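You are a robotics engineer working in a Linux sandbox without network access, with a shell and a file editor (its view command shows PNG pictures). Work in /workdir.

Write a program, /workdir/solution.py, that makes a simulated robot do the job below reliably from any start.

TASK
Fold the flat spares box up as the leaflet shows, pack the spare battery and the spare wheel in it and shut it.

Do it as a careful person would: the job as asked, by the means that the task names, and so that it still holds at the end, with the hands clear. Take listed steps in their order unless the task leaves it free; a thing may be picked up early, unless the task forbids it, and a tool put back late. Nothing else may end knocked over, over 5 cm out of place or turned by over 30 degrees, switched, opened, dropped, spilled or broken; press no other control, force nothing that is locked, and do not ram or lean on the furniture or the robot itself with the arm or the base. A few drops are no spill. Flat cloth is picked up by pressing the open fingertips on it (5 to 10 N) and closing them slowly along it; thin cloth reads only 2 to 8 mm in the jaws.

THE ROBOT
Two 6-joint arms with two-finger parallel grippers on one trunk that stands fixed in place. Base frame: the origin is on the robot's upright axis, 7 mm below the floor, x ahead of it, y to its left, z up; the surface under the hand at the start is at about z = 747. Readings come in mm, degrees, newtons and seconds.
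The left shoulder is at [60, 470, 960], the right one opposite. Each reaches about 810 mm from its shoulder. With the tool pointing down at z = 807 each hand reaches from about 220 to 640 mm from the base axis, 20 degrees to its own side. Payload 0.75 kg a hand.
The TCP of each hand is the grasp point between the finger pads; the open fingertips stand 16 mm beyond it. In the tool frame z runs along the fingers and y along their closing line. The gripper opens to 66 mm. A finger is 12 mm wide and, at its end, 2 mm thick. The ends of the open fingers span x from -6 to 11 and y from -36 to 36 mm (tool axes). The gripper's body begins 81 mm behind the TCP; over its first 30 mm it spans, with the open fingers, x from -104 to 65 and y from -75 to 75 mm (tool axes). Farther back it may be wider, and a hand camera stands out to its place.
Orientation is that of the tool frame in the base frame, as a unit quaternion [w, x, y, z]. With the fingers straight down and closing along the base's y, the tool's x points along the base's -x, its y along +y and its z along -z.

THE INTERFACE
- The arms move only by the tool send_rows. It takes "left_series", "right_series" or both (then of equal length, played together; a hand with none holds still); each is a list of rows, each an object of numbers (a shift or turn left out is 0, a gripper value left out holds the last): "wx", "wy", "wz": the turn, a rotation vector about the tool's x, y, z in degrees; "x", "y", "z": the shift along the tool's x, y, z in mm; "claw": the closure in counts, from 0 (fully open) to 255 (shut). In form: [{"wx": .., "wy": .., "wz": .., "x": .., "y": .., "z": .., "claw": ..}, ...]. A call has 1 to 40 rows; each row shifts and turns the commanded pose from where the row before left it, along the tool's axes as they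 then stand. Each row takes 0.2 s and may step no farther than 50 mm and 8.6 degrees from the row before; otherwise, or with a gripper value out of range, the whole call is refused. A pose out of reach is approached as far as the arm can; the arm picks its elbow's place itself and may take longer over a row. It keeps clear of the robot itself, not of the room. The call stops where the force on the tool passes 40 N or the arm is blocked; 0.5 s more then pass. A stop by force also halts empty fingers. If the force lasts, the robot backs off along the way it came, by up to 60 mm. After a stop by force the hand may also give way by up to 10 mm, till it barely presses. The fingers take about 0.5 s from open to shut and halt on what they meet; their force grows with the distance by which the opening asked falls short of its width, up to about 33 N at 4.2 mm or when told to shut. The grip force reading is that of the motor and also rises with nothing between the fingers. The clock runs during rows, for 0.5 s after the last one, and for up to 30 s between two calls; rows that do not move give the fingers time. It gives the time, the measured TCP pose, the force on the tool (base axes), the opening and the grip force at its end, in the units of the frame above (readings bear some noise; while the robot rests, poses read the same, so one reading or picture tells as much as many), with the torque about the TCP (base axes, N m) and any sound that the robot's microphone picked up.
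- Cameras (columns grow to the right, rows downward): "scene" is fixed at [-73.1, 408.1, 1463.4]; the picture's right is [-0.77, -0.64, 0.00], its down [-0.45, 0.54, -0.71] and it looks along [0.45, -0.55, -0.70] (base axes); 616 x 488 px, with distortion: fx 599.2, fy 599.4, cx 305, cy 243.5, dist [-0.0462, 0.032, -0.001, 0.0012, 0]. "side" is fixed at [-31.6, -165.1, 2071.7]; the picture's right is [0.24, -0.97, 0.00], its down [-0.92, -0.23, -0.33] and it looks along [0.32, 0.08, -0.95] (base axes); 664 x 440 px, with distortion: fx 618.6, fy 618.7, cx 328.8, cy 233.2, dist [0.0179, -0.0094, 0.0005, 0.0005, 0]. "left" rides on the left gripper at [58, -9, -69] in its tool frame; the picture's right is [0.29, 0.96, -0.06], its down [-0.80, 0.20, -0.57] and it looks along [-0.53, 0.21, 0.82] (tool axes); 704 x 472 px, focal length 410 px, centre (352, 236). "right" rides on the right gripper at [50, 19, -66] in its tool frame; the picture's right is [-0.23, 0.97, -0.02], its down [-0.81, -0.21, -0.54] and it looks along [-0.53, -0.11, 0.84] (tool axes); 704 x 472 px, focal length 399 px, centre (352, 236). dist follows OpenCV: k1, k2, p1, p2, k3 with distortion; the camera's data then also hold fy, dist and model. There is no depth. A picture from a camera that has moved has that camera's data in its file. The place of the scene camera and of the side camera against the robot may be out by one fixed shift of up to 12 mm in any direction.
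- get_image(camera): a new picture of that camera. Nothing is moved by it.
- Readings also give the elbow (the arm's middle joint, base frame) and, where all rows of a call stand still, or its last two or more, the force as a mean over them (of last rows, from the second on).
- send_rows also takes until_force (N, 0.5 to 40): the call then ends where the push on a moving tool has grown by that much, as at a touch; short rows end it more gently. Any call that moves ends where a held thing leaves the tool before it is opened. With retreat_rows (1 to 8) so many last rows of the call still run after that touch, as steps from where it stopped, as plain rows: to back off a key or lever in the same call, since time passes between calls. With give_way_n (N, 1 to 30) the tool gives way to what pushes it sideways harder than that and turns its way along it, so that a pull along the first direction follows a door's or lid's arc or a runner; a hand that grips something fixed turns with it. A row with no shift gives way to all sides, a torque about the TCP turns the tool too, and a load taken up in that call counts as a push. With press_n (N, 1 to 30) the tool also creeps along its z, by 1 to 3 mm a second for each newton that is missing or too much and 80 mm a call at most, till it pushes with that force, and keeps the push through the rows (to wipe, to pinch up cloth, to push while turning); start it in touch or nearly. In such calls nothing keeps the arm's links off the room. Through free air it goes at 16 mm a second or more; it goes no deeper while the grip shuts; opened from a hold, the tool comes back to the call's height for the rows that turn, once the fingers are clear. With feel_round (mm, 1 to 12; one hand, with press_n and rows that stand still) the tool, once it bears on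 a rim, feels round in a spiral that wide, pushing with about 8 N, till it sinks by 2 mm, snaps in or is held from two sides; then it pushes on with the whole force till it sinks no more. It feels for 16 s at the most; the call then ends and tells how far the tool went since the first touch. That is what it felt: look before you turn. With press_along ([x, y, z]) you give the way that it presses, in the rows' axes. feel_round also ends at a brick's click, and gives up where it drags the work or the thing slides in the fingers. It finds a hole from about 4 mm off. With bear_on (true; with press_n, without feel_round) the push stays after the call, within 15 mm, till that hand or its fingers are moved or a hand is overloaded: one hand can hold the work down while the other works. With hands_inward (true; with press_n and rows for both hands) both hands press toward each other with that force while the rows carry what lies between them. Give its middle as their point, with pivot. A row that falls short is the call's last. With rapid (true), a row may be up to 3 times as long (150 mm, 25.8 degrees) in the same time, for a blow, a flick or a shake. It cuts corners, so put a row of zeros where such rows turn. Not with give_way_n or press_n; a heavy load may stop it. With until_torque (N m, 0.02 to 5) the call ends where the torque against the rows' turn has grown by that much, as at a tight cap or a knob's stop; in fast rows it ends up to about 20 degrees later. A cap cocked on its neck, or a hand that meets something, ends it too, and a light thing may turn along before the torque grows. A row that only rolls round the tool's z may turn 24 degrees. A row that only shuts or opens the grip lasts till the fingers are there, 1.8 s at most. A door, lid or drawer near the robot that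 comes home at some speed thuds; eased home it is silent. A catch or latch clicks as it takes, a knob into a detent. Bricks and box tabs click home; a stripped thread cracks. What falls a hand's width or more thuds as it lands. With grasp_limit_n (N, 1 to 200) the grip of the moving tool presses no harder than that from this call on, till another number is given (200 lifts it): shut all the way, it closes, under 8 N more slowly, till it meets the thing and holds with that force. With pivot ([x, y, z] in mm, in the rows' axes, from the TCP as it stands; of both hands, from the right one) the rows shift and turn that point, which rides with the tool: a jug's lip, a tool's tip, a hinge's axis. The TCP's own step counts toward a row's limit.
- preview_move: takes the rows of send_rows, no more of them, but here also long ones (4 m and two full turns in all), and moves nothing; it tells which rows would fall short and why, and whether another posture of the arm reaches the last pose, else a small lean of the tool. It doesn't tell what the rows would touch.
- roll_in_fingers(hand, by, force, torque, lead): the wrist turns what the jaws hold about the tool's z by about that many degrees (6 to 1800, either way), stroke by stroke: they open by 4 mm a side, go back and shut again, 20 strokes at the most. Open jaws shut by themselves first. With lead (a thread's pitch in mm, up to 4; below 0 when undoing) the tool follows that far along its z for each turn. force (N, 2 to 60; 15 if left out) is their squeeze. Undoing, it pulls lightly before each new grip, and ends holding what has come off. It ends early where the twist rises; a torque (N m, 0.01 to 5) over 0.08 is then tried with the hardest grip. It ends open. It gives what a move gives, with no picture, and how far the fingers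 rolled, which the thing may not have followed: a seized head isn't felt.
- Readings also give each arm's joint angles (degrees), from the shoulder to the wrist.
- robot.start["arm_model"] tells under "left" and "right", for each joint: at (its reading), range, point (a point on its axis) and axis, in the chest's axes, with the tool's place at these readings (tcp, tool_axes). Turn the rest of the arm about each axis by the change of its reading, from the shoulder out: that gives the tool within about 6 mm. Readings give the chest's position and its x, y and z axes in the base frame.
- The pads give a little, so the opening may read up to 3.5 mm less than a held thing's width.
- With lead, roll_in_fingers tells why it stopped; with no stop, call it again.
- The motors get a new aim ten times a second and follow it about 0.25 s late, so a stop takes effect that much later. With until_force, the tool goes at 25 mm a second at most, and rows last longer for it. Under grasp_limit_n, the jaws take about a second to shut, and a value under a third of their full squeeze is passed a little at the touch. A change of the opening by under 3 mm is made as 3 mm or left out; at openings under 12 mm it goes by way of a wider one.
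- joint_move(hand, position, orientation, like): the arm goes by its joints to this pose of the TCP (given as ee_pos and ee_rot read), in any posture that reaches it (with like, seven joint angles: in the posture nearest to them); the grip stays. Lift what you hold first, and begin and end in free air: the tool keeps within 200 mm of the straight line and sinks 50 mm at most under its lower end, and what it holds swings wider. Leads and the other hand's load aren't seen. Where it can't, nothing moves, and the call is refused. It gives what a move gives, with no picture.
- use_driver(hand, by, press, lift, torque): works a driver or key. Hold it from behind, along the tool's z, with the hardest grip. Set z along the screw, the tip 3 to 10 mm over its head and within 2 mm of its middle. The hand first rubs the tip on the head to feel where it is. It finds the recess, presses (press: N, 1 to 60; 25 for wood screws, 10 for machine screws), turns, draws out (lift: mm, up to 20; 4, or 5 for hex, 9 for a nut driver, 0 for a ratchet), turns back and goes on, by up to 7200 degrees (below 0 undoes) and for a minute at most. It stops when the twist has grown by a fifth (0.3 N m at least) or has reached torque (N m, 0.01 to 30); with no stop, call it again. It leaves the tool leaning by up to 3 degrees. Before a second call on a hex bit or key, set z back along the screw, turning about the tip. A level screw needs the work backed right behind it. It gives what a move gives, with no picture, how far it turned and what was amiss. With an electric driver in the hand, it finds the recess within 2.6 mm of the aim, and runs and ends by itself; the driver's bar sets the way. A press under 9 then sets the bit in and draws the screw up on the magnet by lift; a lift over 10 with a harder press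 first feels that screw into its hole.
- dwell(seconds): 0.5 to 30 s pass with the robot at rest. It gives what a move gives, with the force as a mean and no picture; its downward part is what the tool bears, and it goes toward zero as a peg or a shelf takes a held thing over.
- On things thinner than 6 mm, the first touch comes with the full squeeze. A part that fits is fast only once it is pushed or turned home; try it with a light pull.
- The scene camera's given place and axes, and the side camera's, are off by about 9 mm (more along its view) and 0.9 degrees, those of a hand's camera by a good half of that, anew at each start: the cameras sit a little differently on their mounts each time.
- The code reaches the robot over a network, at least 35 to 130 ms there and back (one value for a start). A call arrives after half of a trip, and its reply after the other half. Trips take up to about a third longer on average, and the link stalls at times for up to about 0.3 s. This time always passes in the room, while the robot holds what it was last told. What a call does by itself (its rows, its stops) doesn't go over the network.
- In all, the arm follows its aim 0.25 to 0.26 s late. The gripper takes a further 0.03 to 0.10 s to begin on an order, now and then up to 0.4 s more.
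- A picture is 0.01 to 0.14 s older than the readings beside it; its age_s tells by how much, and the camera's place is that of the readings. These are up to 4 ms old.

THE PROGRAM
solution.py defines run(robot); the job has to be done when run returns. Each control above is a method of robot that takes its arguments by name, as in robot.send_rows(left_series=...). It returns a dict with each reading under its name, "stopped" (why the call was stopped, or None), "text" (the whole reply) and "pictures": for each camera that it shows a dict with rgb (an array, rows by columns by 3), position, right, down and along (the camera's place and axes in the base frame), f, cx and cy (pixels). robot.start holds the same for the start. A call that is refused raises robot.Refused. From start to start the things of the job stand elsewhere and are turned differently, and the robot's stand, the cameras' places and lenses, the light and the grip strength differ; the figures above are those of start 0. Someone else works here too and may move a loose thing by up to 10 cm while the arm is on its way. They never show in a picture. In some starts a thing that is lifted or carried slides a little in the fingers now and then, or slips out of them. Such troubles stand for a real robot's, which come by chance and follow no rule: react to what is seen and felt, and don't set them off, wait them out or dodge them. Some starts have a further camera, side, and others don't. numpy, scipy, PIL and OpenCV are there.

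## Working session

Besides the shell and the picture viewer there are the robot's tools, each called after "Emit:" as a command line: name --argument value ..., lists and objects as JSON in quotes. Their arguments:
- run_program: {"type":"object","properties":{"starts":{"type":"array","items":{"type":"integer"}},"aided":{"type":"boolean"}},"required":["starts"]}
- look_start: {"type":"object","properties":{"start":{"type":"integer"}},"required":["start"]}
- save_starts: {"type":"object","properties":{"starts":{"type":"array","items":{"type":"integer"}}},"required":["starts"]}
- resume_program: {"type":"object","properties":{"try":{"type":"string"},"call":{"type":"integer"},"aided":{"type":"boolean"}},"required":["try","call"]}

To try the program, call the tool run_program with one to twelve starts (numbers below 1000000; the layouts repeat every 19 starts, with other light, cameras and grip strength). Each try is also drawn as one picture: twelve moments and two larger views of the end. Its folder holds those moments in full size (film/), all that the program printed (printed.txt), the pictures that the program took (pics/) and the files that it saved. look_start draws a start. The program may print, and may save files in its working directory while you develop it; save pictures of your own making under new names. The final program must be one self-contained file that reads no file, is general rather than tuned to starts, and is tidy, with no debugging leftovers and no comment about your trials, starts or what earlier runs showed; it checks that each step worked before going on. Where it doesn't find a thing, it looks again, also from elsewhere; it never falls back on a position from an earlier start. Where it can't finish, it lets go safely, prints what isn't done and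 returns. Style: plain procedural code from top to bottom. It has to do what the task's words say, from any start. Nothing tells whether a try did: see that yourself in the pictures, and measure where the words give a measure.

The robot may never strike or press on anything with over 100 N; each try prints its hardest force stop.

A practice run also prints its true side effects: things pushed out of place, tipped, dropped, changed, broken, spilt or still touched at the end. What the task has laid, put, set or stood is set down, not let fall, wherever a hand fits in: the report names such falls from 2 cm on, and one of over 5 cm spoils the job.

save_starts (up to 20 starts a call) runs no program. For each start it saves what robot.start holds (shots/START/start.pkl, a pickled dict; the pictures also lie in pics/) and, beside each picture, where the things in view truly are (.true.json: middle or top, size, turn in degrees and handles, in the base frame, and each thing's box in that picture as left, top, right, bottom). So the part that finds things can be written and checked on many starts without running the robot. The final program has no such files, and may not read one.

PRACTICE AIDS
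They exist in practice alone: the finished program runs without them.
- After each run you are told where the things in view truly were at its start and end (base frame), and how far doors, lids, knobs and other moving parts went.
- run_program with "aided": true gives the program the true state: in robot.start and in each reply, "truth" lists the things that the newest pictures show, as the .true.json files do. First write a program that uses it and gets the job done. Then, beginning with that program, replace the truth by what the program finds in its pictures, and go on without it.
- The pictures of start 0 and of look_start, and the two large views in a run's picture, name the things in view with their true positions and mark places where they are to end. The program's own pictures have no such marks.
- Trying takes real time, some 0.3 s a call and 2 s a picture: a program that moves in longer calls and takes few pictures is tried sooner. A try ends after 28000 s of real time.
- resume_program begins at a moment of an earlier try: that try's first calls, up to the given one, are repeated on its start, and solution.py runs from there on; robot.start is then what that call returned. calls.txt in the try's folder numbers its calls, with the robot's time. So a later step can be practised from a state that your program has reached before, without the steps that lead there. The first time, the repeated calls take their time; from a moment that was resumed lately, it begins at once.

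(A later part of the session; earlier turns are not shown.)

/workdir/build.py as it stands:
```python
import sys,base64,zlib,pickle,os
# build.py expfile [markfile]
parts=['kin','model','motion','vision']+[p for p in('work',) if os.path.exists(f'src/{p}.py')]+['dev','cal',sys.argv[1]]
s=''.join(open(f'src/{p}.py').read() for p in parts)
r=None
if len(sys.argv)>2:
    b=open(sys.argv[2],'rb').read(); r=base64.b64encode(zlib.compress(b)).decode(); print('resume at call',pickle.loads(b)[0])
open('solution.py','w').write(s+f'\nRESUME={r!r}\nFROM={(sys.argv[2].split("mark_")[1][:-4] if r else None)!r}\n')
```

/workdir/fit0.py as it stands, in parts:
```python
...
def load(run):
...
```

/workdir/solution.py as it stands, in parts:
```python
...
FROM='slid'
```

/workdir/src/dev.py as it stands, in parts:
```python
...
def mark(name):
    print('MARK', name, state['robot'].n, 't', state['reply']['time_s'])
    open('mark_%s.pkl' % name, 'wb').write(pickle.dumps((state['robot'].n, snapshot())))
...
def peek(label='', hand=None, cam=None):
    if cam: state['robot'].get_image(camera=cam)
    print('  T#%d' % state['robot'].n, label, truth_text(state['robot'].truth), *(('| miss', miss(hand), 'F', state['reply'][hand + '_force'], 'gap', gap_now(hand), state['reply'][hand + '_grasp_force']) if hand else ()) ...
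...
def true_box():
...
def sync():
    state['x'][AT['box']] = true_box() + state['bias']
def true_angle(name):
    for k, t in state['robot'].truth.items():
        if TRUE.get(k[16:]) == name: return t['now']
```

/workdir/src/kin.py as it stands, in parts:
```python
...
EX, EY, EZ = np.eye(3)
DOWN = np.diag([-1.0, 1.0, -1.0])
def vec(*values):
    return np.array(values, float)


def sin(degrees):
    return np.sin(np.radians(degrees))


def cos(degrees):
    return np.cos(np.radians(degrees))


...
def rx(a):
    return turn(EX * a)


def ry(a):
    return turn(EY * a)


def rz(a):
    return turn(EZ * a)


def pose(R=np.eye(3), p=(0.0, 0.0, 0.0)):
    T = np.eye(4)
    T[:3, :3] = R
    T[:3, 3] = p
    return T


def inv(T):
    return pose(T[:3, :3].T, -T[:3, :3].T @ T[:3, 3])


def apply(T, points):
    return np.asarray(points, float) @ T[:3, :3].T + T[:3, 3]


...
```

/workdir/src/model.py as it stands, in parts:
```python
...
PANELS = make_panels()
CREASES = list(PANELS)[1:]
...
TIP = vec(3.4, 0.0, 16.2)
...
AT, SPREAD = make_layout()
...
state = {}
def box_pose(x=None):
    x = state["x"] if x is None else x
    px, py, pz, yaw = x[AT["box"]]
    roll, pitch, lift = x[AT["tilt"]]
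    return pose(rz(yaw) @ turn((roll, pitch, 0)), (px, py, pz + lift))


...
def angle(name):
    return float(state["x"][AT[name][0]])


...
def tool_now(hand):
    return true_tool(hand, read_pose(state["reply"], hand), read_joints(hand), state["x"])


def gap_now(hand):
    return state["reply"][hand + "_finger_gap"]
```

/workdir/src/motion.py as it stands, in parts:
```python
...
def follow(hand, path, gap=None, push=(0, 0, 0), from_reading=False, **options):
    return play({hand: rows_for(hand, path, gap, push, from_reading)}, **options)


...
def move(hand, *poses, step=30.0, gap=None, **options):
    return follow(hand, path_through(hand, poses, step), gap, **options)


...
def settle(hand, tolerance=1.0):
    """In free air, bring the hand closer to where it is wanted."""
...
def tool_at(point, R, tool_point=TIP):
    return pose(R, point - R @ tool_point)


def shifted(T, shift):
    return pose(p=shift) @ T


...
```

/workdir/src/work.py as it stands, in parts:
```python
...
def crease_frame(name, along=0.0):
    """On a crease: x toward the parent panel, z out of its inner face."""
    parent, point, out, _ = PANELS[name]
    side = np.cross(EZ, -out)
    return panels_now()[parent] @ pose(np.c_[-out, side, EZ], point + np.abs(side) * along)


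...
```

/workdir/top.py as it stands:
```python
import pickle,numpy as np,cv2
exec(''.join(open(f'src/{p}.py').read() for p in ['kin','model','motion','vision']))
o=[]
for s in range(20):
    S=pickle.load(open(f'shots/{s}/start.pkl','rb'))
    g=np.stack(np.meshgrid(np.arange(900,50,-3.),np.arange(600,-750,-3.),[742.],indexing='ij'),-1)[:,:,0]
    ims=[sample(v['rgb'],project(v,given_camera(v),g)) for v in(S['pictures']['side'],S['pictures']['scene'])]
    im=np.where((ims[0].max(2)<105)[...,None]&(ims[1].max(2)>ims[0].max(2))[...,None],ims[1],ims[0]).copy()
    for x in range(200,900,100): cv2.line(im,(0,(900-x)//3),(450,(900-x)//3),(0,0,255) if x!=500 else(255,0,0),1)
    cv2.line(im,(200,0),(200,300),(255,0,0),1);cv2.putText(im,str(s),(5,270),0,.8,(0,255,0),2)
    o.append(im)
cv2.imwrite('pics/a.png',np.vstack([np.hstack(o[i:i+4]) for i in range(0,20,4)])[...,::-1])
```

```bash
cd /workdir && cat > src/exp18.py <<'E'
def jaw(C, p, tilt, flip, gap, finger, lean=0):
    R = ry(tilt) @ rx(lean * flip) @ rz(90 * flip) @ DOWN
    return C @ tool_at(np.asarray(p, float), R, TIP + EY * finger * flip * gap / 2)
def facing(C, way): return -np.sign(C[:3, 1] @ way)
def tsync():
    sync()
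    for n in CREASES:
        a = true_angle(n)
        if a is not None: state['x'][AT[n]] = a
def look(): state['robot'].get_image(camera='scene'); tsync()
def show(h, name, flip, l):
    tsync(); C = crease_frame(name); T = inv(C) @ tool_now(h); g = gap_now(h)
    b = state['robot'].truth.get('flat spares box', {})
    print('#%d' % state['robot'].n, l, 'ang', true_angle(name), 'A', apply(T, TIP - EY * flip * g / 2)[::2], 'B', apply(T, TIP + EY * flip * g / 2)[::2], 'g', g, state['reply'][h + '_grasp_force'], (np.array(state['reply'][h + '_force']) @ C[:3, :3]).round(), true_box()[[0, 1, 3]], b.get('tilt'))
def arrive(h, T, gap, up=60, low=8):
    move(h, shifted(T, EZ * up), gap=gap); move(h, shifted(T, EZ * low), step=15); settle(h, .7); move(h, T, step=3)
def pinch_ear(h, side):
    name = side + ' back ear'; look()
    out = box_pose()[:3, :3] @ PANELS[side + ' side'][2]
    C = crease_frame(name, -5 * PANELS[side + ' side'][2][0]); flip = facing(C, out)
    P = lambda t, g: jaw(C, (6.5, 0, 1.5), t, flip, g, -1)
    arrive(h, P(-2.6, 66), 66); follow(h, [P(-2.6, 66)], push=-EZ * 10); show(h, name, flip, 'down')
    follow(h, [P(-2.6, 64)] + [P(-2.6, 62)] * 4, 50, -EZ * 10, grasp_limit_n=6); show(h, name, flip, 'shut')
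    for ts in np.linspace(0, 52, 15).reshape(3, 5):
        follow(h, [P(t, 60.5) for t in ts], 50, -EZ * 10); show(h, name, flip, 'tilt %d' % ts[-1])
    follow(h, [P(52, 66)] * 2, 66, grasp_limit_n=200)
    move(h, shifted(P(52, 66), EZ * 15), shifted(P(0, 66), EZ * 60), step=12); show(h, name, flip, 'off')
def tilt_by_ear(h, side):
    name = side + ' side'; look()
    e = angle(side + ' back ear')
    C = crease_frame(name, -93 - 28 * cos(e)); flip = facing(C, -EY)
    P = lambda t, z=0: jaw(C @ pose(ry(t)), (-24.6, 0, 3.5 + z), 0, flip, 0, 0)
    arrive(h, P(0), 60); show(h, name, flip, 'down')
    follow(h, [P(0)] * 5, 0, grasp_limit_n=22); show(h, name, flip, 'shut')
    for ts in np.linspace(0, 56, 17)[1:].reshape(4, 4):
        follow(h, [P(t) for t in ts], 0, -EZ * 3); show(h, name, flip, 'tilt %d ear %s' % (ts[-1], true_angle(side + ' back ear')))
    follow(h, [P(t) for t in (50, 44, 38, 32)], 0); show(h, name, flip, 'back')
    follow(h, [P(32, 2), P(32, 5), P(32, 8)], 56, grasp_limit_n=200)
    move(h, P(32, 40), P(0, 70), step=12); show(h, name, flip, 'off ear %s' % true_angle(side + ' back ear'))
def fork(h, name, W, along, top=50):
    look(); th0 = angle(name)
    C = crease_frame(name, along); flip = facing(C, -EY)
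    d = min(21, W * sin(th0) - 2); t0 = -12
    def gap(f): return d * cos(f) / sin(f) + 3 / sin(f) - 0.1 * d
    def P(th, t, g, out=0): return jaw(C, ry(th) @ vec(-W, 0, -1.5) + ry(t) @ vec(0.1 * d - out, 0, -d), t, flip, g, 1)
    g0 = gap(th0 - t0)
    arrive(h, P(th0, t0, g0 + 16, 8), g0 + 16); show(h, name, flip, 'down d %.0f' % d)
    follow(h, [P(th0, t0, g0 + 2, 1)] * 2, g0 + 2); show(h, name, flip, 'near')
    for ks in np.linspace(0, 1, 25)[1:].reshape(6, 4):
        ts = t0 + (top - t0) * np.minimum(ks * 1.3, 1); fs = np.interp(ks, [0, 0.3, 1], [th0 - t0, th0 - t0, 82])
        follow(h, [P(f + t, t, gap(f)) for f, t in zip(fs, ts)], np.maximum(gap(fs) - 8 - 6 * ks, 0), -EZ * 3); show(h, name, flip, 'fork %d' % (fs[-1] + ts[-1]))
    Q = lambda th, t, g: jaw(C, ry(th) @ vec(d - W, 0, -1.5), t, flip, g, 1)
    follow(h, [Q(134, top, 3)] * 2, 0, -EZ * 16); show(h, name, flip, 'push')
    for steps in (((136, 48, 12), (138, 44, 16)), ((141, 38, 20), (144, 32, 24), (147, 26, 28)), ((151, 20, 34), (156, 14, 34), (162, 8, 34)), ((168, 3, 34), (173, 0, 34), (178, 0, 34))):
        follow(h, [Q(*s) for s in steps], [s[2] for s in steps], -EZ * 18); show(h, name, flip, 'over %d' % steps[-1][0])
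    follow(h, [Q(th, 0, 50) for th in (165, 150, 135, 120, 105, 90, 80)], 50); move(h, shifted(state[h]['want'], EZ * 60)); show(h, name, flip, 'off')
def main():
    if FROM == 'cal':
        state['robot'].get_image(camera='scene'); state['bias'] = state['x'][AT['box']] - true_box()
    h = 'right'
    for side in ('far', 'near'):
        if FROM == 'cal':
            pinch_ear(h, side); tilt_by_ear(h, side)
    if FROM == 'cal': mark('raised')
    for side in ('far', 'near'):
        if angle(side + ' side') > 15: fork(h, side + ' side', 48, 0)
    peek('end', cam='scene'); mark('sides')
E
python3 build.py exp18 runs/006_start10/mark_cal.pkl
```

```text
resume at call 45
```

Emit:
resume_program --try "006_start10" --call 45 --aided true

```text
start 10: the program ran to its end; ended at 220 s after 98 calls; force stops 0; side effects: none; picture: runs/035_start10/film.png
truly, at the start (base frame, mm): flat spares box middle [390.0, -187.0, 735.0], turned 179.0 degrees; spare battery middle [449.0, 105.0, 743.0], turned -31.0 degrees; flat spares box inside top [390.0, -189.0, 737.0], turned 179.0 degrees; spare wheel middle [343.0, 54.0, 743.0], turned -85.0 degrees; flat spares box right side middle [274.0, -185.0, 735.0], turned to 0.0 degrees (shut 90.0, open 0.0); flat spares box right front ear middle [276.0, -63.0, 735.0], turned to -0.0 degrees (shut 90.0, open 0.0); flat spares box front wall middle [392.0, -66.0, 735.0], turned to -0.0 degrees (shut 90.0, open 0.0); flat spares box wall top middle [392.0, -39.0, 735.0], turned to -0.0 degrees (shut 90.0, open 0.0); flat spares box right back ear middle [272.0, -305.0, 735.0], turned to 0.0 degrees (shut 90.0, open 0.0); flat spares box back wall middle [388.0, -308.0, 735.0], turned to -0.0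 degrees (shut 90.0, open 0.0); flat spares box inner wall middle [392.0, -12.0, 735.0], turned to 0.0 degrees (shut 90.0, open 0.0); flat spares box left side middle [505.0, -189.0, 735.0], turned to 0.0 degrees (shut 90.0, open 0.0); flat spares box left front ear middle [507.0, -66.0, 735.0], turned to -0.0 degrees (shut 90.0, open 0.0); flat spares box left back ear middle [503.0, -309.0, 735.0], turned to 0.0 degrees (shut 90.0, open 0.0); flat spares box right lid wing middle [280.0, -425.0, 735.0], turned to 0.0 degrees (shut 90.0, open 0.0); flat spares box lid middle [386.0, -423.0, 735.0], turned to 0.0 degrees (shut 90.0, open 0.0)
truly, at the end (base frame, mm): flat spares box middle [363.0, -173.0, 736.0], turned -179.0 degrees; spare battery middle [449.0, 105.0, 743.0], turned -31.0 degrees; flat spares box inside top [363.0, -175.0, 737.0], turned -179.0 degrees; spare wheel middle [344.0, 63.0, 743.0], turned -82.0 degrees; flat spares box right side middle [248.0, -175.0, 743.0], turned to 18.5 degrees (shut 90.0, open 0.0); flat spares box right back ear middle [253.0, -293.0, 753.0], turned to 22.6 degrees (shut 90.0, open 0.0); flat spares box right front ear middle [247.0, -52.0, 743.0], turned to -0.1 degrees (shut 90.0, open 0.0); flat spares box front wall middle [361.0, -52.0, 736.0], turned to 0.2 degrees (shut 90.0, open 0.0); flat spares box back wall middle [364.0, -294.0, 736.0], turned to 0.0 degrees (shut 90.0, open 0.0); flat spares box wall top middle [361.0, -25.0, 736.0], turned to 0.5 degrees (shut 90.0, open 0.0); flat spares box left side middle [461.0, -172.0, 759.0], turned to 73.4 degrees (shut 90.0, open 0.0); flat spares box inner wall middle [360.0, 2.0, 736.0], turned to 0.7 degrees (shut 90.0, open 0.0); flat spares box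 left back ear middle [458.0, -291.0, 760.0], turned to 9.9 degrees (shut 90.0, open 0.0); flat spares box left front ear middle [460.0, -49.0, 758.0], turned to -1.1 degrees (shut 90.0, open 0.0); flat spares box right lid wing middle [260.0, -414.0, 736.0], turned to 1.4 degrees (shut 90.0, open 0.0); flat spares box lid middle [366.0, -409.0, 736.0], turned to -0.0 degrees (shut 90.0, open 0.0)
truly, parts that move: flat spares box right side turns from 90 (shut) to 0 (open) degrees: 0 at the start, -0.8 to 54.8 on the way, 18.5 at the end; flat spares box right front ear turns from 90 (shut) to 0 (open) degrees: -0 at the start, -1.5 to 0.9 on the way, -0.1 at the end; flat spares box front wall turns from 90 (shut) to 0 (open) degrees: -0 at the start, -0.3 to 6.9 on the way, 0.2 at the end; flat spares box wall top turns from 90 (shut) to 0 (open) degrees: -0 at the start, -0.1 to 4.8 on the way, 0.5 at the end; flat spares box right back ear turns from 90 (shut) to 0 (open) degrees: 0 at the start, 0 to 55.6 on the way, 22.6 at the end; flat spares box back wall turns from 90 (shut) to 0 (open) degrees: -0 at the start, -10.8 to 2.2 on the way, 0 at the end; flat spares box inner wall turns from 90 (shut) to 0 (open) degrees: 0 at the start, 0 to 4 on the way, 0.7 at the end; flat spares box left side turns from 90 (shut) to 0 (open) degrees: 0 at the start, 0 to 137.2 on the way, 73.4 at the end
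```

```bash
cd /workdir && cat $(ls -d runs/* | tail -1)/out.txt
```

```text
#55 down ang 0.0 A [9.1 1.8] B [-56.6  -1.3] g 65.8 0.1 [-2.  1. 12.] [ 389.6 -187.2   -0.9] 0
#56 shut ang 0.0 A [7.2 1.7] B [-56.1  -1.1] g 63.4 4.7 [-5.  6. 13.] [ 389.6 -187.4   -0.9] 0
#57 tilt 14 ang 20.0 A [7.3 1.9] B [-52.8  17.8] g 62.2 4.8 [-7. 10. 16.] [ 389.8 -187.4   -1.1] 0
#58 tilt 33 ang 40.4 A [6.  2.4] B [-43.   34.7] g 58.7 4.2 [-9. 10. 14.] [ 389.8 -187.4   -1.1] 0
#59 tilt 52 ang 55.0 A [-1.  4.] B [-32.8  45.1] g 52.0 6.5 [-13.  10.  14.] [ 389.4 -186.4   -0.9] 0
#61 off ang 23.1 A [-5.2 61. ] B [-71.2  61.2] g 66.0 0.1 [  5. -13.  -3.] [ 386.8 -174.4   -0.5] 0
#67 down ang 0.4 A [8.7 2.4] B [-51.3   1.7] g 60.0 0.0 [4. 1. 3.] [ 386.8 -174.4   -0.5] 0
#68 shut ang 0.5 A [-3.2  2.4] B [-44.7   2.1] g 41.5 21.0 [3. 1. 3.] [ 385.6 -174.    -0.5] 0
#69 tilt 14 ear 18.6 ang 13.1 A [-3.5  1.9] B [-43.9  11.5] g 41.5 21.2 [-11.  -5.  -5.] [ 385.4 -173.4   -0.9] 0
#70 tilt 28 ear 18.3 ang 27.2 A [-4.   3.4] B [-40.8  22.7] g 41.5 21.0 [-9. -4. -6.] [ 385.6 -172.2   -1.4] 1
#71 tilt 42 ear 17.6 ang 41.1 A [-3.6  2.6] B [-34.8  29.9] g 41.5 21.0 [-2. -1.  4.] [ 385.  -171.2   -1.8] 0
#72 tilt 56 ear 16.8 ang 55.0 A [-3.6  3.3] B [-27.2  37.5] g 41.5 21.3 [-3. -2.  3.] [ 385.  -171.6   -2. ] 0
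#73 back ang 30.8 A [-3.7  4.5] B [-38.9  26.4] g 41.5 20.8 [ 2.  0. -4.] [ 385.4 -173.6   -0.3] 1
#75 off ear 17.8 ang 24.7 A [ 0.5 74.4] B [-56.   74.5] g 56.5 0.0 [12.  4.  1.] [ 384.8 -172.8   -0.6] 0
#81 down ang 1.1 A [4.3 1.5] B [-61.5  -1.4] g 65.9 0.1 [ 2. -4. 15.] [ 384.8 -172.8   -0.6] 0
#82 shut ang 1.2 A [4.4 1.3] B [-54.7  -1.1] g 59.2 3.7 [-7.  4. 12.] [ 384.2 -174.    -0.6] 0
#83 tilt 14 ang 19.8 A [4.2 2.1] B [-52.3  17. ] g 58.4 4.9 [-8.  4. 13.] [ 384.2 -174.    -0.6] 0
#84 tilt 33 ang 39.8 A [3.9 2.6] B [-43.   33.9] g 56.4 3.7 [-9.  5. 14.] [ 384.2 -173.6   -0.5] 0
#85 tilt 52 ang 55.6 A [0.  4.1] B [-31.6  45.1] g 51.8 3.5 [-11.   6.  13.] [ 384.8 -171.4   -0.5] 0
#87 off ang 23.6 A [-3.  63.1] B [-68.9  63.4] g 65.9 0.1 [ 6. -7. -3.] [ 383.6 -163.4   -0.3] 2
#94 down ang -0.8 A [4.8 2.6] B [-55.1   2.6] g 59.9 0.0 [3. 1. 4.] [ 383.6 -163.4   -0.3] 2
#95 shut ang -0.8 A [-4.4  2.4] B [-45.8   2.4] g 41.4 20.8 [-1. -1.  5.] [ 383.4 -163.4   -0.3] 2
#96 tilt 14 ear 24.1 ang 13.1 A [-3.2  3.2] B [-43.4  13.2] g 41.4 21.0 [-7. -5.  4.] [ 382.4 -163.6   -0.3] 2
#97 tilt 28 ear 24.0 ang 26.9 A [-2.6  3.8] B [-39.2  23.1] g 41.4 21.5 [-8. -6.  7.] [ 383.4 -163.2   -0.5] 2
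#98 tilt 42 ear 23.2 ang 40.9 A [-1.4  4.6] B [-32.3  32.1] g 41.4 21.5 [-9. -5.  7.] [ 383.8 -162.8   -0.6] 2
#99 tilt 56 ear 22.7 ang 54.8 A [-0.4  4.9] B [-23.7  39.1] g 41.4 21.0 [-11.  -6.   9.] [ 384.2 -162.8   -0.6] 1
#100 back ang 31.1 A [-2.5  5. ] B [-37.5  27.2] g 41.4 21.1 [ 8.  5. -6.] [ 385.8 -163.    -0.6] 1
#102 off ear 22.6 ang 24.6 A [-0.9 72.1] B [-57.3  72.5] g 56.4 0.0 [ 7.  6. -3.] [ 388.8 -163.    -0.6] 2
MARK raised 102 t 164.1
#110 down d 18 ang 24.5 A [-6.3 10.5] B [-48.8   1.8] g 43.4 0.1 [-5. -4.  3.] [ 388.8 -163.    -0.6] 2
#111 near ang 23.8 A [-11.1   9. ] B [-40.3   3.1] g 29.8 0.7 [0. 0. 4.] [ 390.8 -163.2   -0.6] 2
#112 fork 37 ang 46.0 A [-12.5  13.8] B [-33.5  14.4] g 21.1 8.6 [-12. -11.   2.] [ 390.2 -163.6   -1.1] 0
#113 fork 53 ang 62.5 A [-9.3 18.2] B [-27.2  23.1] g 18.6 12.0 [-9. -8.  3.] [ 390.2 -163.6   -1.1] 0
   #114 stopped in row 4 (right hand): the held thing left the tool; the commanded pose is now the
#114 fork 77 ang 96.7 A [ 3.  26.6] B [-4.  30.4] g 8.0 14.1 [-1. -3.  2.] [ 398.4 -164.8   -0.8] 0
#115 fork 102 ang 116.5 A [12.8 32.3] B [ 9.1 35.6] g 5.0 12.4 [-3. -3.  2.] [ 400.  -166.6   -1.1] 2
#116 fork 121 ang 124.2 A [15.8 31.4] B [12.4 35.5] g 5.3 13.1 [-3. -2.  4.] [ 393.2 -166.6   -1.1] 3
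#117 fork 132 ang 134.1 A [20.3 29.1] B [18.7 31. ] g 2.4 21.3 [-3. -2.  2.] [ 392.6 -165.2   -1.4] 3
#118 push ang 137.2 A [20.4 19.3] B [18.9 21.1] g 2.3 20.7 [-4. -5.  6.] [ 387.4 -168.2   -2.6] 0
#119 over 138 ang 128.7 A [22.6  6.6] B [10.5 18.1] g 16.7 1.7 [ 0.  0. -0.] [ 375.2 -170.6   -1.1] 0
#120 over 147 ang 105.6 A [23.2  2.8] B [-1.6 15. ] g 27.7 0.0 [-0.  2. -1.] [ 360.4 -173.4    0.3] 0
#121 over 162 ang 84.0 A [23.7  2.2] B [-9.2  6.7] g 33.2 0.0 [5. 7. 7.] [ 350.  -174.4    1.4] 0
#122 over 178 ang 76.5 A [23.8  1.8] B [-9.7  1.9] g 33.5 0.0 [ 4.  7. 14.] [ 348.6 -174.4    1.5] 0
#124 off ang 73.8 A [-8.4 99.2] B [-58.7 100.2] g 50.4 0.0 [ 3.  1. -6.] [ 343.  -174.4    2.3] 0
   #127 right hand out of reach, approached as far as the arm can: row 1 (row 1: the arm would mee
   #128 right hand out of reach, approached as far as the arm can: row 5 (row 5: the arm would mee
#128 down d 18 ang 24.4 A [ 0.6 74.3] B [-41.6  64.2] g 43.4 0.0 [1. 2. 4.] [ 343.  -174.4    2.3] 0
   #129 right hand out of reach, approached as far as the arm can: row 1 (row 1: the arm would mee
#129 near ang 24.4 A [-6.3 71.9] B [-34.9  65. ] g 29.4 0.0 [1. 3. 3.] [ 343.  -174.4    2.3] 0
   #130 right hand out of reach, approached as far as the arm can: row 1 (row 1: the arm would mee
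#130 fork 37 ang 24.4 A [-13.2  55.8] B [-32.2  51.7] g 19.4 0.0 [-1. -2.  3.] [ 343.  -174.4    2.3] 0
#131 fork 53 ang 18.8 A [-13.   13.8] B [-29.1  18. ] g 16.6 0.1 [-6. -6.  3.] [ 343.4 -174.4    2.1] 0
#132 fork 77 ang 18.8 A [-7.6 23.7] B [-13.7  27. ] g 7.0 0.1 [-6. -8.  3.] [ 343.4 -174.4    2.1] 0
#133 fork 102 ang 18.8 A [ 2.1 27. ] B [ 2.1 27. ] g 0.0 16.9 [-9. -7.  2.] [ 343.4 -174.4    2.1] 0
#134 fork 121 ang 18.8 A [12.8 24.9] B [12.8 24.9] g 0.0 16.5 [-9. -7.  4.] [ 343.4 -174.4    2.1] 0
#135 fork 132 ang 18.8 A [20.2 21.9] B [20.2 21.9] g 0.0 16.6 [-10.  -6.   3.] [ 343.4 -174.4    2.1] 0
#136 push ang 18.8 A [19.5 12.8] B [19.5 12.8] g 0.0 17.1 [-8. -7.  4.] [ 343.4 -174.4    2.1] 0
#137 over 138 ang 18.8 A [31.5  3.5] B [20.5 14.2] g 15.4 0.0 [ 8.  6. -1.] [ 344.  -174.2    1.8] 0
#138 over 147 ang 18.8 A [32.2  2.6] B [ 8.4 14.5] g 26.6 0.0 [5. 7. 4.] [ 354.8 -171.8    1.2] 0
#139 over 162 ang 18.8 A [34.   2.1] B [0.9 7.4] g 33.5 0.1 [4. 8. 3.] [ 365.4 -172.6    0.9] 0
#140 over 178 ang 18.8 A [34.7  1.6] B [1.8 2.1] g 32.9 0.0 [-6. -6. 23.] [ 366.8 -173.     0.6] 0
#142 off ang 18.5 A [23.  88.4] B [-26.9  88.3] g 49.9 0.0 [-1. -2. -6.] [ 362.6 -173.     0.8] 0
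  T#143 end box [363.0, -173.0, 736.0] 1.0 tilt 0 near side 18.5, near back ear 22.6, far side 73.4, far back ear 9.9, near wing 1.4
MARK sides 143 t 219.9
```

```bash
cd /workdir && python3 top.py
```

```text
(no output)
```

View /workdir/pics/a.png

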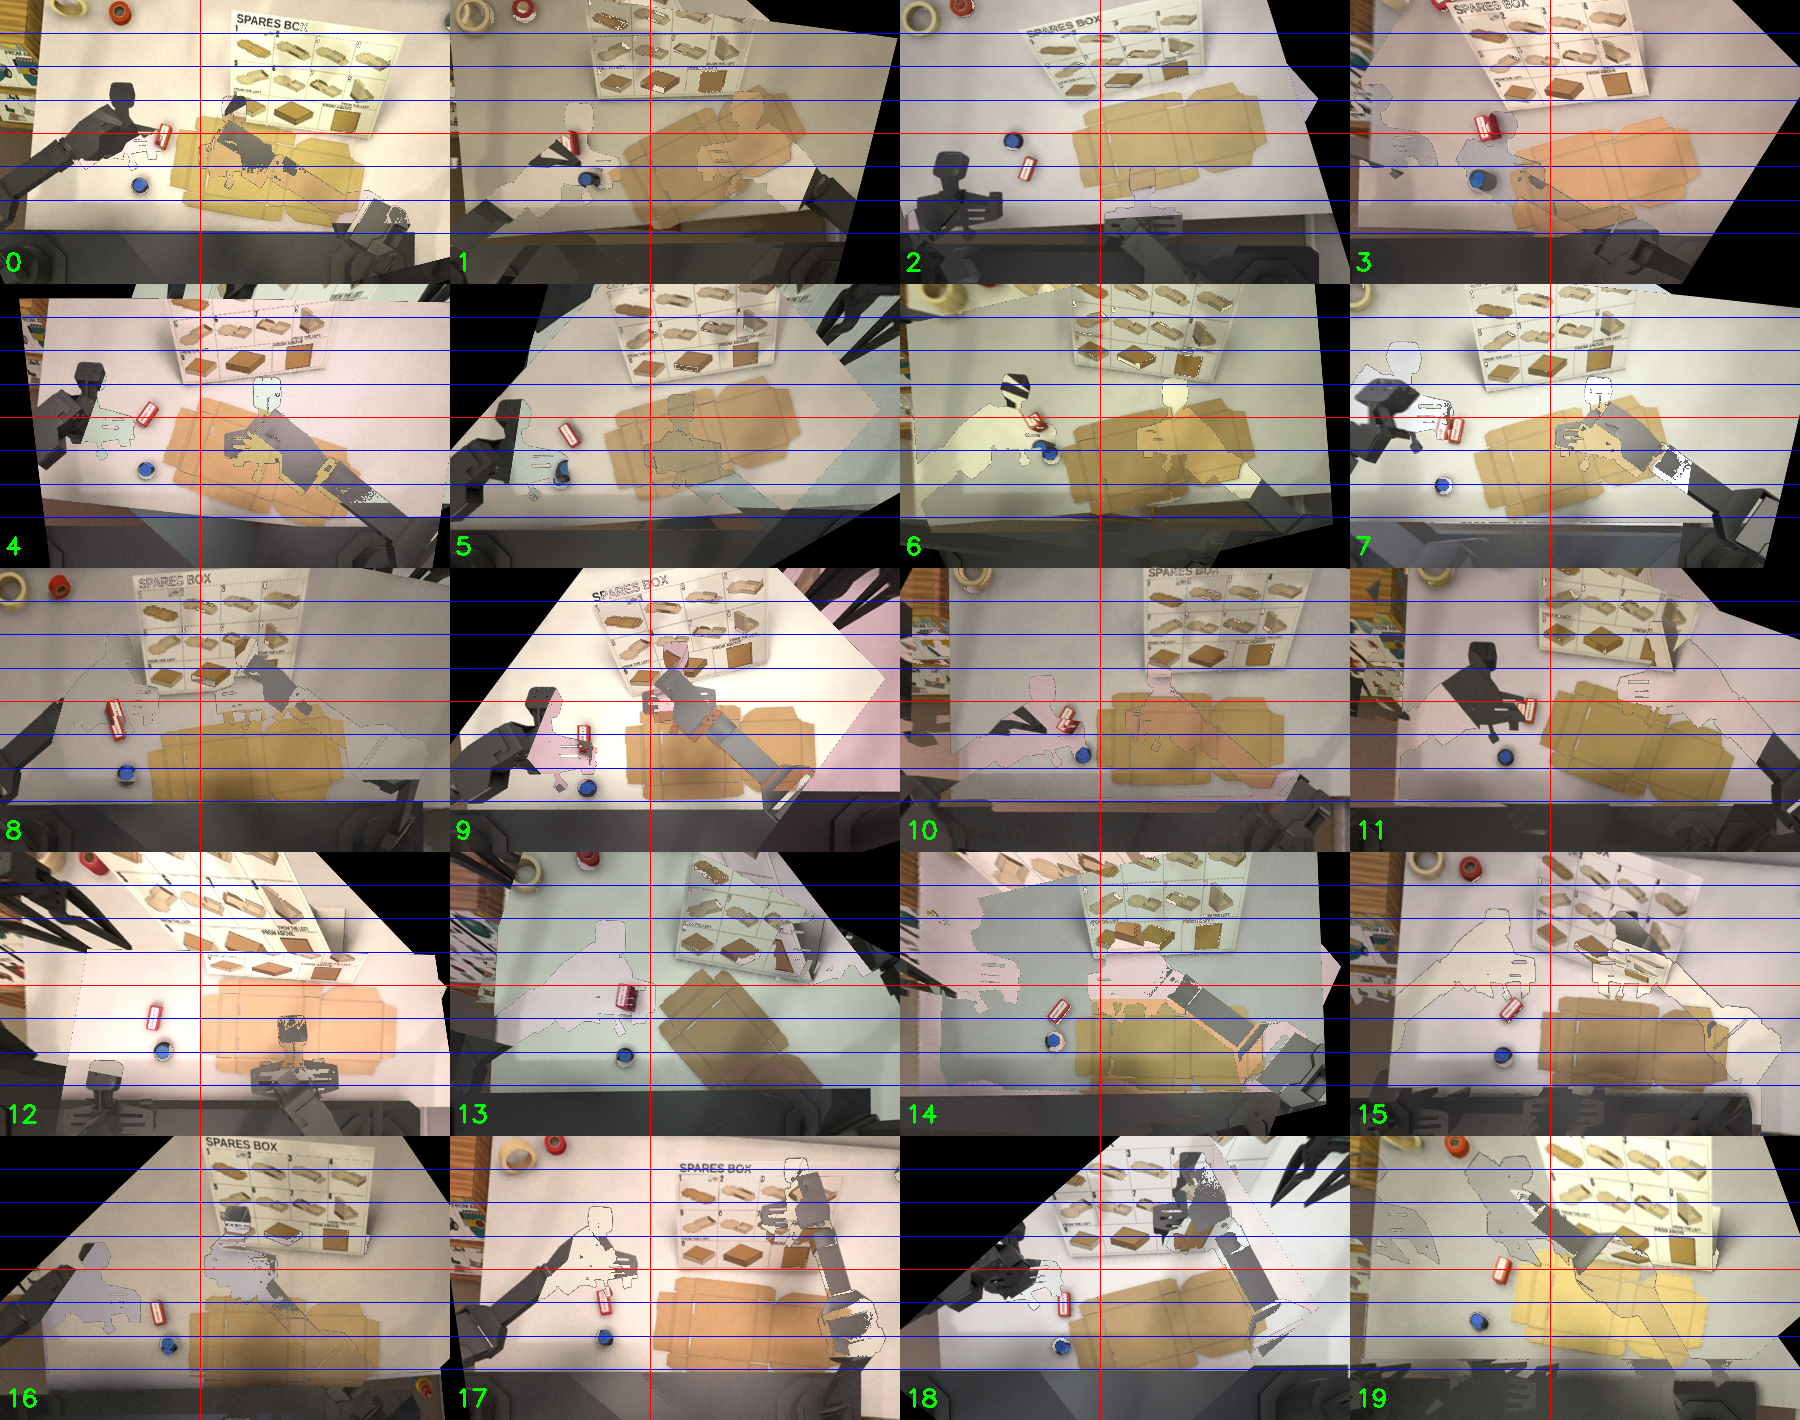

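```bash
cd /workdir && python3 - <<'E'
import json
print({tuple(t['size']) for s in range(20) for c in ('scene','side') for t in json.load(open(f'shots/{s}/pics/000_{c}.true.json'))['things'] if t['name']=='flat spares box'})
s=open('src/exp18.py').read()
a=s.index('def fork(');b=s.index('def main')
s=s[:a]+'''def fork(h, name, W, along, top=48, t0=-8):
    look(); th0 = angle(name)
    C = crease_frame(name, along); flip = facing(C, -EY)
    d = min(21, W * sin(th0) - 1)
    def gap(f): return d * cos(f) / sin(f) + 3 / sin(f) - 0.1 * d
    def P(th, t, g, out=0): return jaw(C, ry(th) @ vec(-W, 0, -1.5) + ry(t) @ vec(0.1 * d - out, 0, -d), t, flip, g, 1)
    f0 = th0 - t0; g0 = gap(f0)
    arrive(h, P(th0, t0, g0 + 14, 7), g0 + 14); show(h, name, flip, 'down d %.0f' % d)
    follow(h, [P(th0, t0, g0)] * 3, 0, grasp_limit_n=9); show(h, name, flip, 'shut')
    for ks, n in zip(np.linspace(0, 1, 17)[1:].reshape(4, 4), (9, 12, 20, 28)):
        ts = t0 + (top - t0) * np.minimum(ks * 1.3, 1); fs = np.interp(ks, [0, 0.3, 1], [f0, f0 + 6, 84])
        follow(h, [P(f + t, t, gap(f)) for f, t in zip(fs, ts)], 0, -EZ * 3, grasp_limit_n=n); show(h, name, flip, 'fork %d' % (fs[-1] + ts[-1]))
    follow(h, [P(t + 88, t, 3) for t in np.arange(top, -1, -8)], 0); show(h, name, flip, 'back')
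    follow(h, [P(88, 0, 3)] * 2, 40, grasp_limit_n=200); move(h, shifted(state[h]['want'], EZ * 50)); show(h, name, flip, 'off')
def overfold(h, name, W, along, top=52, D=14, last=8):
    look(); th0 = angle(name)
    C = crease_frame(name, along); flip = facing(C, -EY)
    a = min(W - 5, 58 - W * cos(th0))
    P = lambda t, g: jaw(C, (a, 0, 1.5 + 1.5 * sin(t)), t, flip, g, -1)
    def gap(th, t): return a * cos(t) + W * cos(th - t) + 1.5 - 0.1 * (W * sin(th - t) - a * sin(t))
    arrive(h, P(0, 66), 66, 70); follow(h, [P(0, 66)], push=-EZ * D); show(h, name, flip, 'down a %.0f' % a)
    follow(h, [P(0, gap(th0, 0))] * 2, gap(th0, 0), -EZ * D); show(h, name, flip, 'near')
    for ks in np.linspace(0, 1, 13)[1:].reshape(4, 3):
        ths, ts = th0 + (top + 83 - th0) * ks, top * ks
        follow(h, [P(t, gap(th, t)) for th, t in zip(ths, ts)], gap(ths, ts) - 3, -EZ * D); show(h, name, flip, 'tilt %d' % ths[-1])
    for g in (22, 16, last):
        follow(h, [P(top, g + 3), P(top, g)], max(g - 6, 0), -EZ * D); show(h, name, flip, 'close %d' % g)
    follow(h, [P(top, g) for g in (20, 35, 50, 66, 66)], (20, 35, 50, 66, 66), -EZ * D * .7); show(h, name, flip, 'open')
    move(h, shifted(P(top, 66), EZ * 20), shifted(P(0, 66), EZ * 70), step=15); show(h, name, flip, 'off')
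def main():
    h = 'right'
    for side in ('near', 'far'):
        fork(h, side + ' side', 48, 0); overfold(h, side + ' side', 48, 0)
    peek('end', cam='scene'); mark('sides')
'''
open('src/exp19.py','w').write(s)
E
python3 build.py exp19 runs/035_start10/mark_raised.pkl
```

```text
{(183.0, 193.0, 3.0)}
resume at call 102
```

Emit:
resume_program --try "035_start10" --call 102 --aided true

```text
start 10: the program ran to its end; ended at 252 s after 61 calls; force stops 2, the hardest at 40 N; side effects: none; picture: runs/036_start10/film.png
truly, at the start (base frame, mm): flat spares box middle [390.0, -187.0, 735.0], turned 179.0 degrees; spare battery middle [449.0, 105.0, 743.0], turned -31.0 degrees; flat spares box inside top [390.0, -189.0, 737.0], turned 179.0 degrees; spare wheel middle [343.0, 54.0, 743.0], turned -85.0 degrees; flat spares box right side middle [274.0, -185.0, 735.0], turned to 0.0 degrees (shut 90.0, open 0.0); flat spares box right front ear middle [276.0, -63.0, 735.0], turned to -0.0 degrees (shut 90.0, open 0.0); flat spares box front wall middle [392.0, -66.0, 735.0], turned to -0.0 degrees (shut 90.0, open 0.0); flat spares box wall top middle [392.0, -39.0, 735.0], turned to -0.0 degrees (shut 90.0, open 0.0); flat spares box right back ear middle [272.0, -305.0, 735.0], turned to 0.0 degrees (shut 90.0, open 0.0); flat spares box back wall middle [388.0, -308.0, 735.0], turned to -0.0 degrees (shut 90.0, open 0.0); flat spares box inner wall middle [392.0, -12.0, 735.0], turned to 0.0 degrees (shut 90.0, open 0.0); flat spares box left side middle [505.0, -189.0, 735.0], turned to 0.0 degrees (shut 90.0, open 0.0); flat spares box left front ear middle [507.0, -66.0, 735.0], turned to -0.0 degrees (shut 90.0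, open 0.0); flat spares box left back ear middle [503.0, -309.0, 735.0], turned to 0.0 degrees (shut 90.0, open 0.0); flat spares box right lid wing middle [280.0, -425.0, 735.0], turned to 0.0 degrees (shut 90.0, open 0.0); flat spares box lid middle [386.0, -423.0, 735.0], turned to 0.0 degrees (shut 90.0, open 0.0)
truly, at the end (base frame, mm): flat spares box middle [368.0, -165.0, 736.0], turned 179.0 degrees; spare battery middle [449.0, 105.0, 743.0], turned -31.0 degrees; flat spares box inside top [368.0, -167.0, 737.0], turned 179.0 degrees; spare wheel middle [344.0, 65.0, 743.0], turned -80.0 degrees; flat spares box left side middle [464.0, -166.0, 759.0], turned to 79.1 degrees (shut 90.0, open 0.0); flat spares box left front ear middle [465.0, -44.0, 759.0], turned to -0.7 degrees (shut 90.0, open 0.0); flat spares box left back ear middle [459.0, -286.0, 760.0], turned to 7.1 degrees (shut 90.0, open 0.0); flat spares box front wall middle [369.0, -44.0, 736.0], turned to 0.3 degrees (shut 90.0, open 0.0); flat spares box back wall middle [367.0, -286.0, 736.0], turned to 0.0 degrees (shut 90.0, open 0.0); flat spares box wall top middle [369.0, -17.0, 736.0], turned to 0.2 degrees (shut 90.0, open 0.0); flat spares box right side middle [274.0, -164.0, 760.0], turned to 83.5 degrees (shut 90.0, open 0.0); flat spares box inner wall middle [370.0, 10.0, 736.0], turned to 0.9 degrees (shut 90.0, open 0.0); flat spares box right front ear middle [270.0, -42.0, 759.0], turned to -9.4 degrees (shut 90.0, open 0.0); flat spares box right back ear middle [271.0, -284.0, 759.0], turned to -3.0 degrees (shut 90.0, open 0.0); flat spares box left lid wing middle [471.0, -406.0, 736.0], turned to 0.3 degrees (shut 90.0, open 0.0); spares box leaflet middle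 [688.0, -343.0, 867.0], turned -88.0 degrees
truly, parts that move: flat spares box right side turns from 90 (shut) to 0 (open) degrees: 0 at the start, -0.8 to 147.4 on the way, 83.5 at the end; flat spares box right front ear turns from 90 (shut) to 0 (open) degrees: -0 at the start, -24.9 to 0.9 on the way, -9.4 at the end; flat spares box front wall turns from 90 (shut) to 0 (open) degrees: -0 at the start, -0.3 to 7 on the way, 0.3 at the end; flat spares box wall top turns from 90 (shut) to 0 (open) degrees: -0 at the start, -0.1 to 3.3 on the way, 0.2 at the end; flat spares box right back ear turns from 90 (shut) to 0 (open) degrees: 0 at the start, -26 to 55.6 on the way, -3 at the end; flat spares box back wall turns from 90 (shut) to 0 (open) degrees: -0 at the start, -3.1 to 2.2 on the way, 0 at the end; flat spares box inner wall turns from 90 (shut) to 0 (open) degrees: 0 at the start, 0 to 2.7 on the way, 0.9 at the end; flat spares box left side turns from 90 (shut) to 0 (open) degrees: 0 at the start, 0 to 138.4 on the way, 79.1 at the end
```

```bash
cd /workdir && cat $(ls -d runs/* | tail -1)/out.txt
```

```text
#107 down d 19 ang 24.6 A [0.3 5.8] B [-46.9  -0.7] g 47.6 0.6 [-6. -8.  7.] [ 388.8 -163.    -0.6] 2
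#108 shut ang 28.9 A [-5.3  4.6] B [-36.5   0.2] g 31.6 7.9 [-4. -5.  5.] [ 387.4 -162.8   -0.8] 0
#109 fork 47 ang 50.8 A [-5.3  9.6] B [-32.6  14.5] g 27.8 8.0 [-5. -7.  4.] [ 386.8 -163.4   -0.5] 0
#110 fork 79 ang 84.6 A [ 0.2 20.1] B [-13.7  27.6] g 15.8 8.0 [-7. -7.  4.] [ 386.8 -164.    -0.6] 0
#111 fork 114 ang 132.2 A [17.  21.3] B [15.4 22.9] g 2.3 20.9 [-11.  -8.   4.] [ 383.4 -165.4   -0.3] 1
#112 fork 132 ang 134.8 A [17.3 17. ] B [15.7 18.7] g 2.3 21.1 [-12.  -8.   5.] [ 391.4 -164.     0.2] 0
#113 back ang 88.7 A [ 1.3 27.2] B [-0.7 27.2] g 2.0 21.6 [ 7.  9. -4.] [ 389.6 -165.4   -0.9] 1
#115 off ang 73.6 A [19.  77.1] B [-21.  77.] g 40.0 0.2 [-2. -2. -6.] [ 389.6 -165.4   -0.9] 0
#122 down a 43 ang 73.6 A [43.   1.6] B [-22.4   1.5] g 65.4 0.1 [ 2.  5. 22.] [ 389.6 -165.4   -0.9] 0
#123 near ang 73.5 A [42.8  1.6] B [-10.    1.6] g 52.8 0.0 [-9. -7. 19.] [ 387.2 -165.2   -0.6] 0
#124 tilt 88 ang 90.0 A [42.6  2.3] B [-5.2 13.1] g 49.0 0.2 [-8. -5. 17.] [ 387.2 -165.2   -0.6] 0
#125 tilt 104 ang 107.2 A [42.3  3.3] B [ 4. 22.] g 42.7 0.0 [-8. -5. 16.] [ 387.2 -165.2   -0.6] 0
#126 tilt 119 ang 122.2 A [42.6  2.9] B [14.  26.1] g 36.8 0.0 [-9. -7. 17.] [ 387.4 -165.2   -0.8] 0
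#127 tilt 135 ang 137.0 A [41.5  3.6] B [24.4 25.5] g 27.8 0.0 [-15.  -8.  18.] [ 387.6 -165.2   -0.8] 0
#128 close 22 ang 143.8 A [38.3  4.5] B [26.3 20.2] g 19.8 9.0 [-0. -0. 17.] [ 390.8 -165.4   -1.1] 0
#129 close 16 ang 147.4 A [36.3  6.5] B [27.4 18.4] g 14.9 10.5 [-18. -12.  24.] [ 391.8 -164.8   -1.2] 0
   #130 stopped in row 2 (right hand): the force on the tool passed its limit at 40 N (the reading
#130 close 8 ang 144.6 A [33.   9.4] B [25.4 19.7] g 12.8 2.6 [4. 3. 2.] [ 394.4 -163.6   -1.5] 0
#131 open ang 83.9 A [36.6  4. ] B [-4.9 55.1] g 65.8 0.1 [12.  9. -5.] [ 400.2 -164.8   -1.8] 0
#132 off ang 83.9 A [34.8 81. ] B [-31.1  80.4] g 65.9 0.2 [ 6.  8. -3.] [ 400.2 -164.8   -1.8] 0
#138 down d 19 ang 24.3 A [0.9 6. ] B [-45.5  -0.6] g 46.9 0.1 [4. 3. 3.] [ 400.2 -164.8   -1.8] 0
#139 shut ang 25.6 A [-8.2  5.1] B [-40.1   0.8] g 32.2 7.0 [-3. -1.  5.] [ 399.8 -164.8   -1.8] 0
#140 fork 47 ang 48.7 A [-8.7 11.1] B [-34.9  15.7] g 26.6 7.3 [-12.  -9.  -3.] [ 397.8 -165.2   -1.8] 0
#141 fork 79 ang 81.5 A [-3.2 22.4] B [-16.8  29.6] g 15.4 10.3 [-6. -5. -4.] [ 397.6 -165.4   -2.1] 0
#142 fork 114 ang 131.6 A [18.5 23.9] B [16.8 25.7] g 2.5 20.7 [-3. -2.  4.] [ 406.4 -166.2   -2.6] 1
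#143 fork 132 ang 134.7 A [19.1 20.6] B [17.6 22.3] g 2.3 21.0 [-4. -2.  4.] [ 398.4 -165.    -3.2] 0
#144 back ang 89.8 A [ 0.4 30.7] B [-1.6 30.7] g 2.0 21.4 [11.  8.  1.] [ 399.2 -166.    -1.8] 1
#146 off ang 72.2 A [18.6 81.1] B [-21.4  81.2] g 40.0 0.2 [-4. -4. -5.] [ 399.  -165.6   -1.7] 0
#152 down a 43 ang 72.1 A [42.5  1.9] B [-23.1   2.3] g 65.6 0.0 [-4. -3. 16.] [ 399.  -165.6   -1.7] 0
#153 near ang 73.5 A [42.5  2. ] B [-11.5   1.9] g 54.0 0.2 [-14. -10.   3.] [ 397.8 -166.8   -1.8] 0
#154 tilt 87 ang 90.3 A [42.4  2.1] B [-6.6 13.1] g 50.2 0.0 [-12.  -8.   4.] [ 397.  -167.    -1.8] 0
#155 tilt 103 ang 106.8 A [42.7  3.2] B [ 2.7 22.5] g 44.4 0.5 [-8. -7.  5.] [ 396.6 -167.2   -2. ] 0
   #156 stopped in row 3 (right hand): the force on the tool passed its limit at 40 N (the reading
#156 tilt 119 ang 122.2 A [39.6  3. ] B [11.7 25.4] g 35.8 0.1 [ 0. -2.  3.] [ 396.  -167.4   -2. ] 0
#157 tilt 135 ang 120.7 A [23.2  4.2] B [ 5.  26.7] g 28.9 0.0 [-4. -2.  9.] [ 381.  -166.6   -2.3] 0
   #158 stopped in row 2 (right hand): the held thing left the tool; the commanded pose is now the
#158 close 22 ang 134.7 A [21.3  5.1] B [11.8 17.2] g 15.4 2.3 [-0.  2.  2.] [ 380.6 -166.6   -2.1] 0
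#159 close 16 ang 136.6 A [20.2  6.3] B [12.5 16.1] g 12.5 4.6 [-6. -4. 10.] [ 380.2 -166.6   -2.3] 0
#160 close 8 ang 138.4 A [12.3  8.6] B [ 9.5 12.2] g 4.6 6.4 [-5. -1. 13.] [ 373.6 -167.8   -0.9] 0
#161 open ang 79.1 A [16.   3.9] B [-24.8  55.2] g 65.6 0.0 [ 3.  3. -2.] [ 367.8 -165.2   -0.6] 0
#162 off ang 79.1 A [10.8 79.6] B [-55.2  80.7] g 66.0 0.0 [11.  9. -0.] [ 367.8 -165.2   -0.6] 0
  T#163 end box [368.0, -165.0, 736.0] -1.0 tilt 0 far side 79.1, far back ear 7.1, near side 83.5, near front ear -9.4, near back ear -3.0
MARK sides 163 t 252.2
```

```bash
cd /workdir && python3 - <<'E'
s=open('src/exp19.py').read()
a=s.index('def overfold(')
s=s[:a]+'''def bend(h, name, W, along, plan, d=24):
    look(); th0 = angle(name)
    C = crease_frame(name, along); flip = facing(C, -EY)
    P = lambda th: jaw(C, ry(th) @ vec(d - W, 0, 0), th - 90, flip, 0, 0)
    arrive(h, P(90), 45, 50); follow(h, [P(90)] * 3, 0)
    cur = 90
    for th, wait in plan:
        follow(h, [P(t) for t in np.linspace(cur, th, 8)[1:]], 0, -EZ * 3); cur = th
        if wait: state['reply'] = state['robot'].dwell(seconds=wait)
        print('   at', th, wait, true_angle(name), state['reply'][h + '_torque'])
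    follow(h, [P(t) for t in np.linspace(cur, 90, 8)[1:]], 0)
    follow(h, [P(90)] * 2, 45); move(h, shifted(state[h]['want'], EZ * 50)); show(h, name, flip, 'off')
def main():
    h = 'right'
    for side in ('near', 'far'):
        fork(h, side + ' side', 48, 0)
    mark('forked')
    bend(h, 'near side', 48, 0, [(138, 30)])
    bend(h, 'far side', 48, 0, [(138, 0)])
    bend(h, 'near side', 48, 0, [(138, 30)])
    bend(h, 'far side', 48, 0, [(138, 0), (90, 0), (138, 0), (90, 0), (138, 0)])
    peek('end', cam='scene')
    state['reply'] = state['robot'].dwell(seconds=30); state['reply'] = state['robot'].dwell(seconds=30)
    peek('end', cam='scene'); mark('sides')
'''
s=s.replace("; show(h, name, flip, 'fork %d' % (fs[-1] + ts[-1]))","").replace("; show(h, name, flip, 'back')","").replace("; show(h, name, flip, 'shut')","").replace("; show(h, name, flip, 'down d %.0f' % d)","")
open('src/exp20.py','w').write(s)
E
python3 build.py exp20 runs/035_start10/mark_raised.pkl
```

```text
resume at call 102
```

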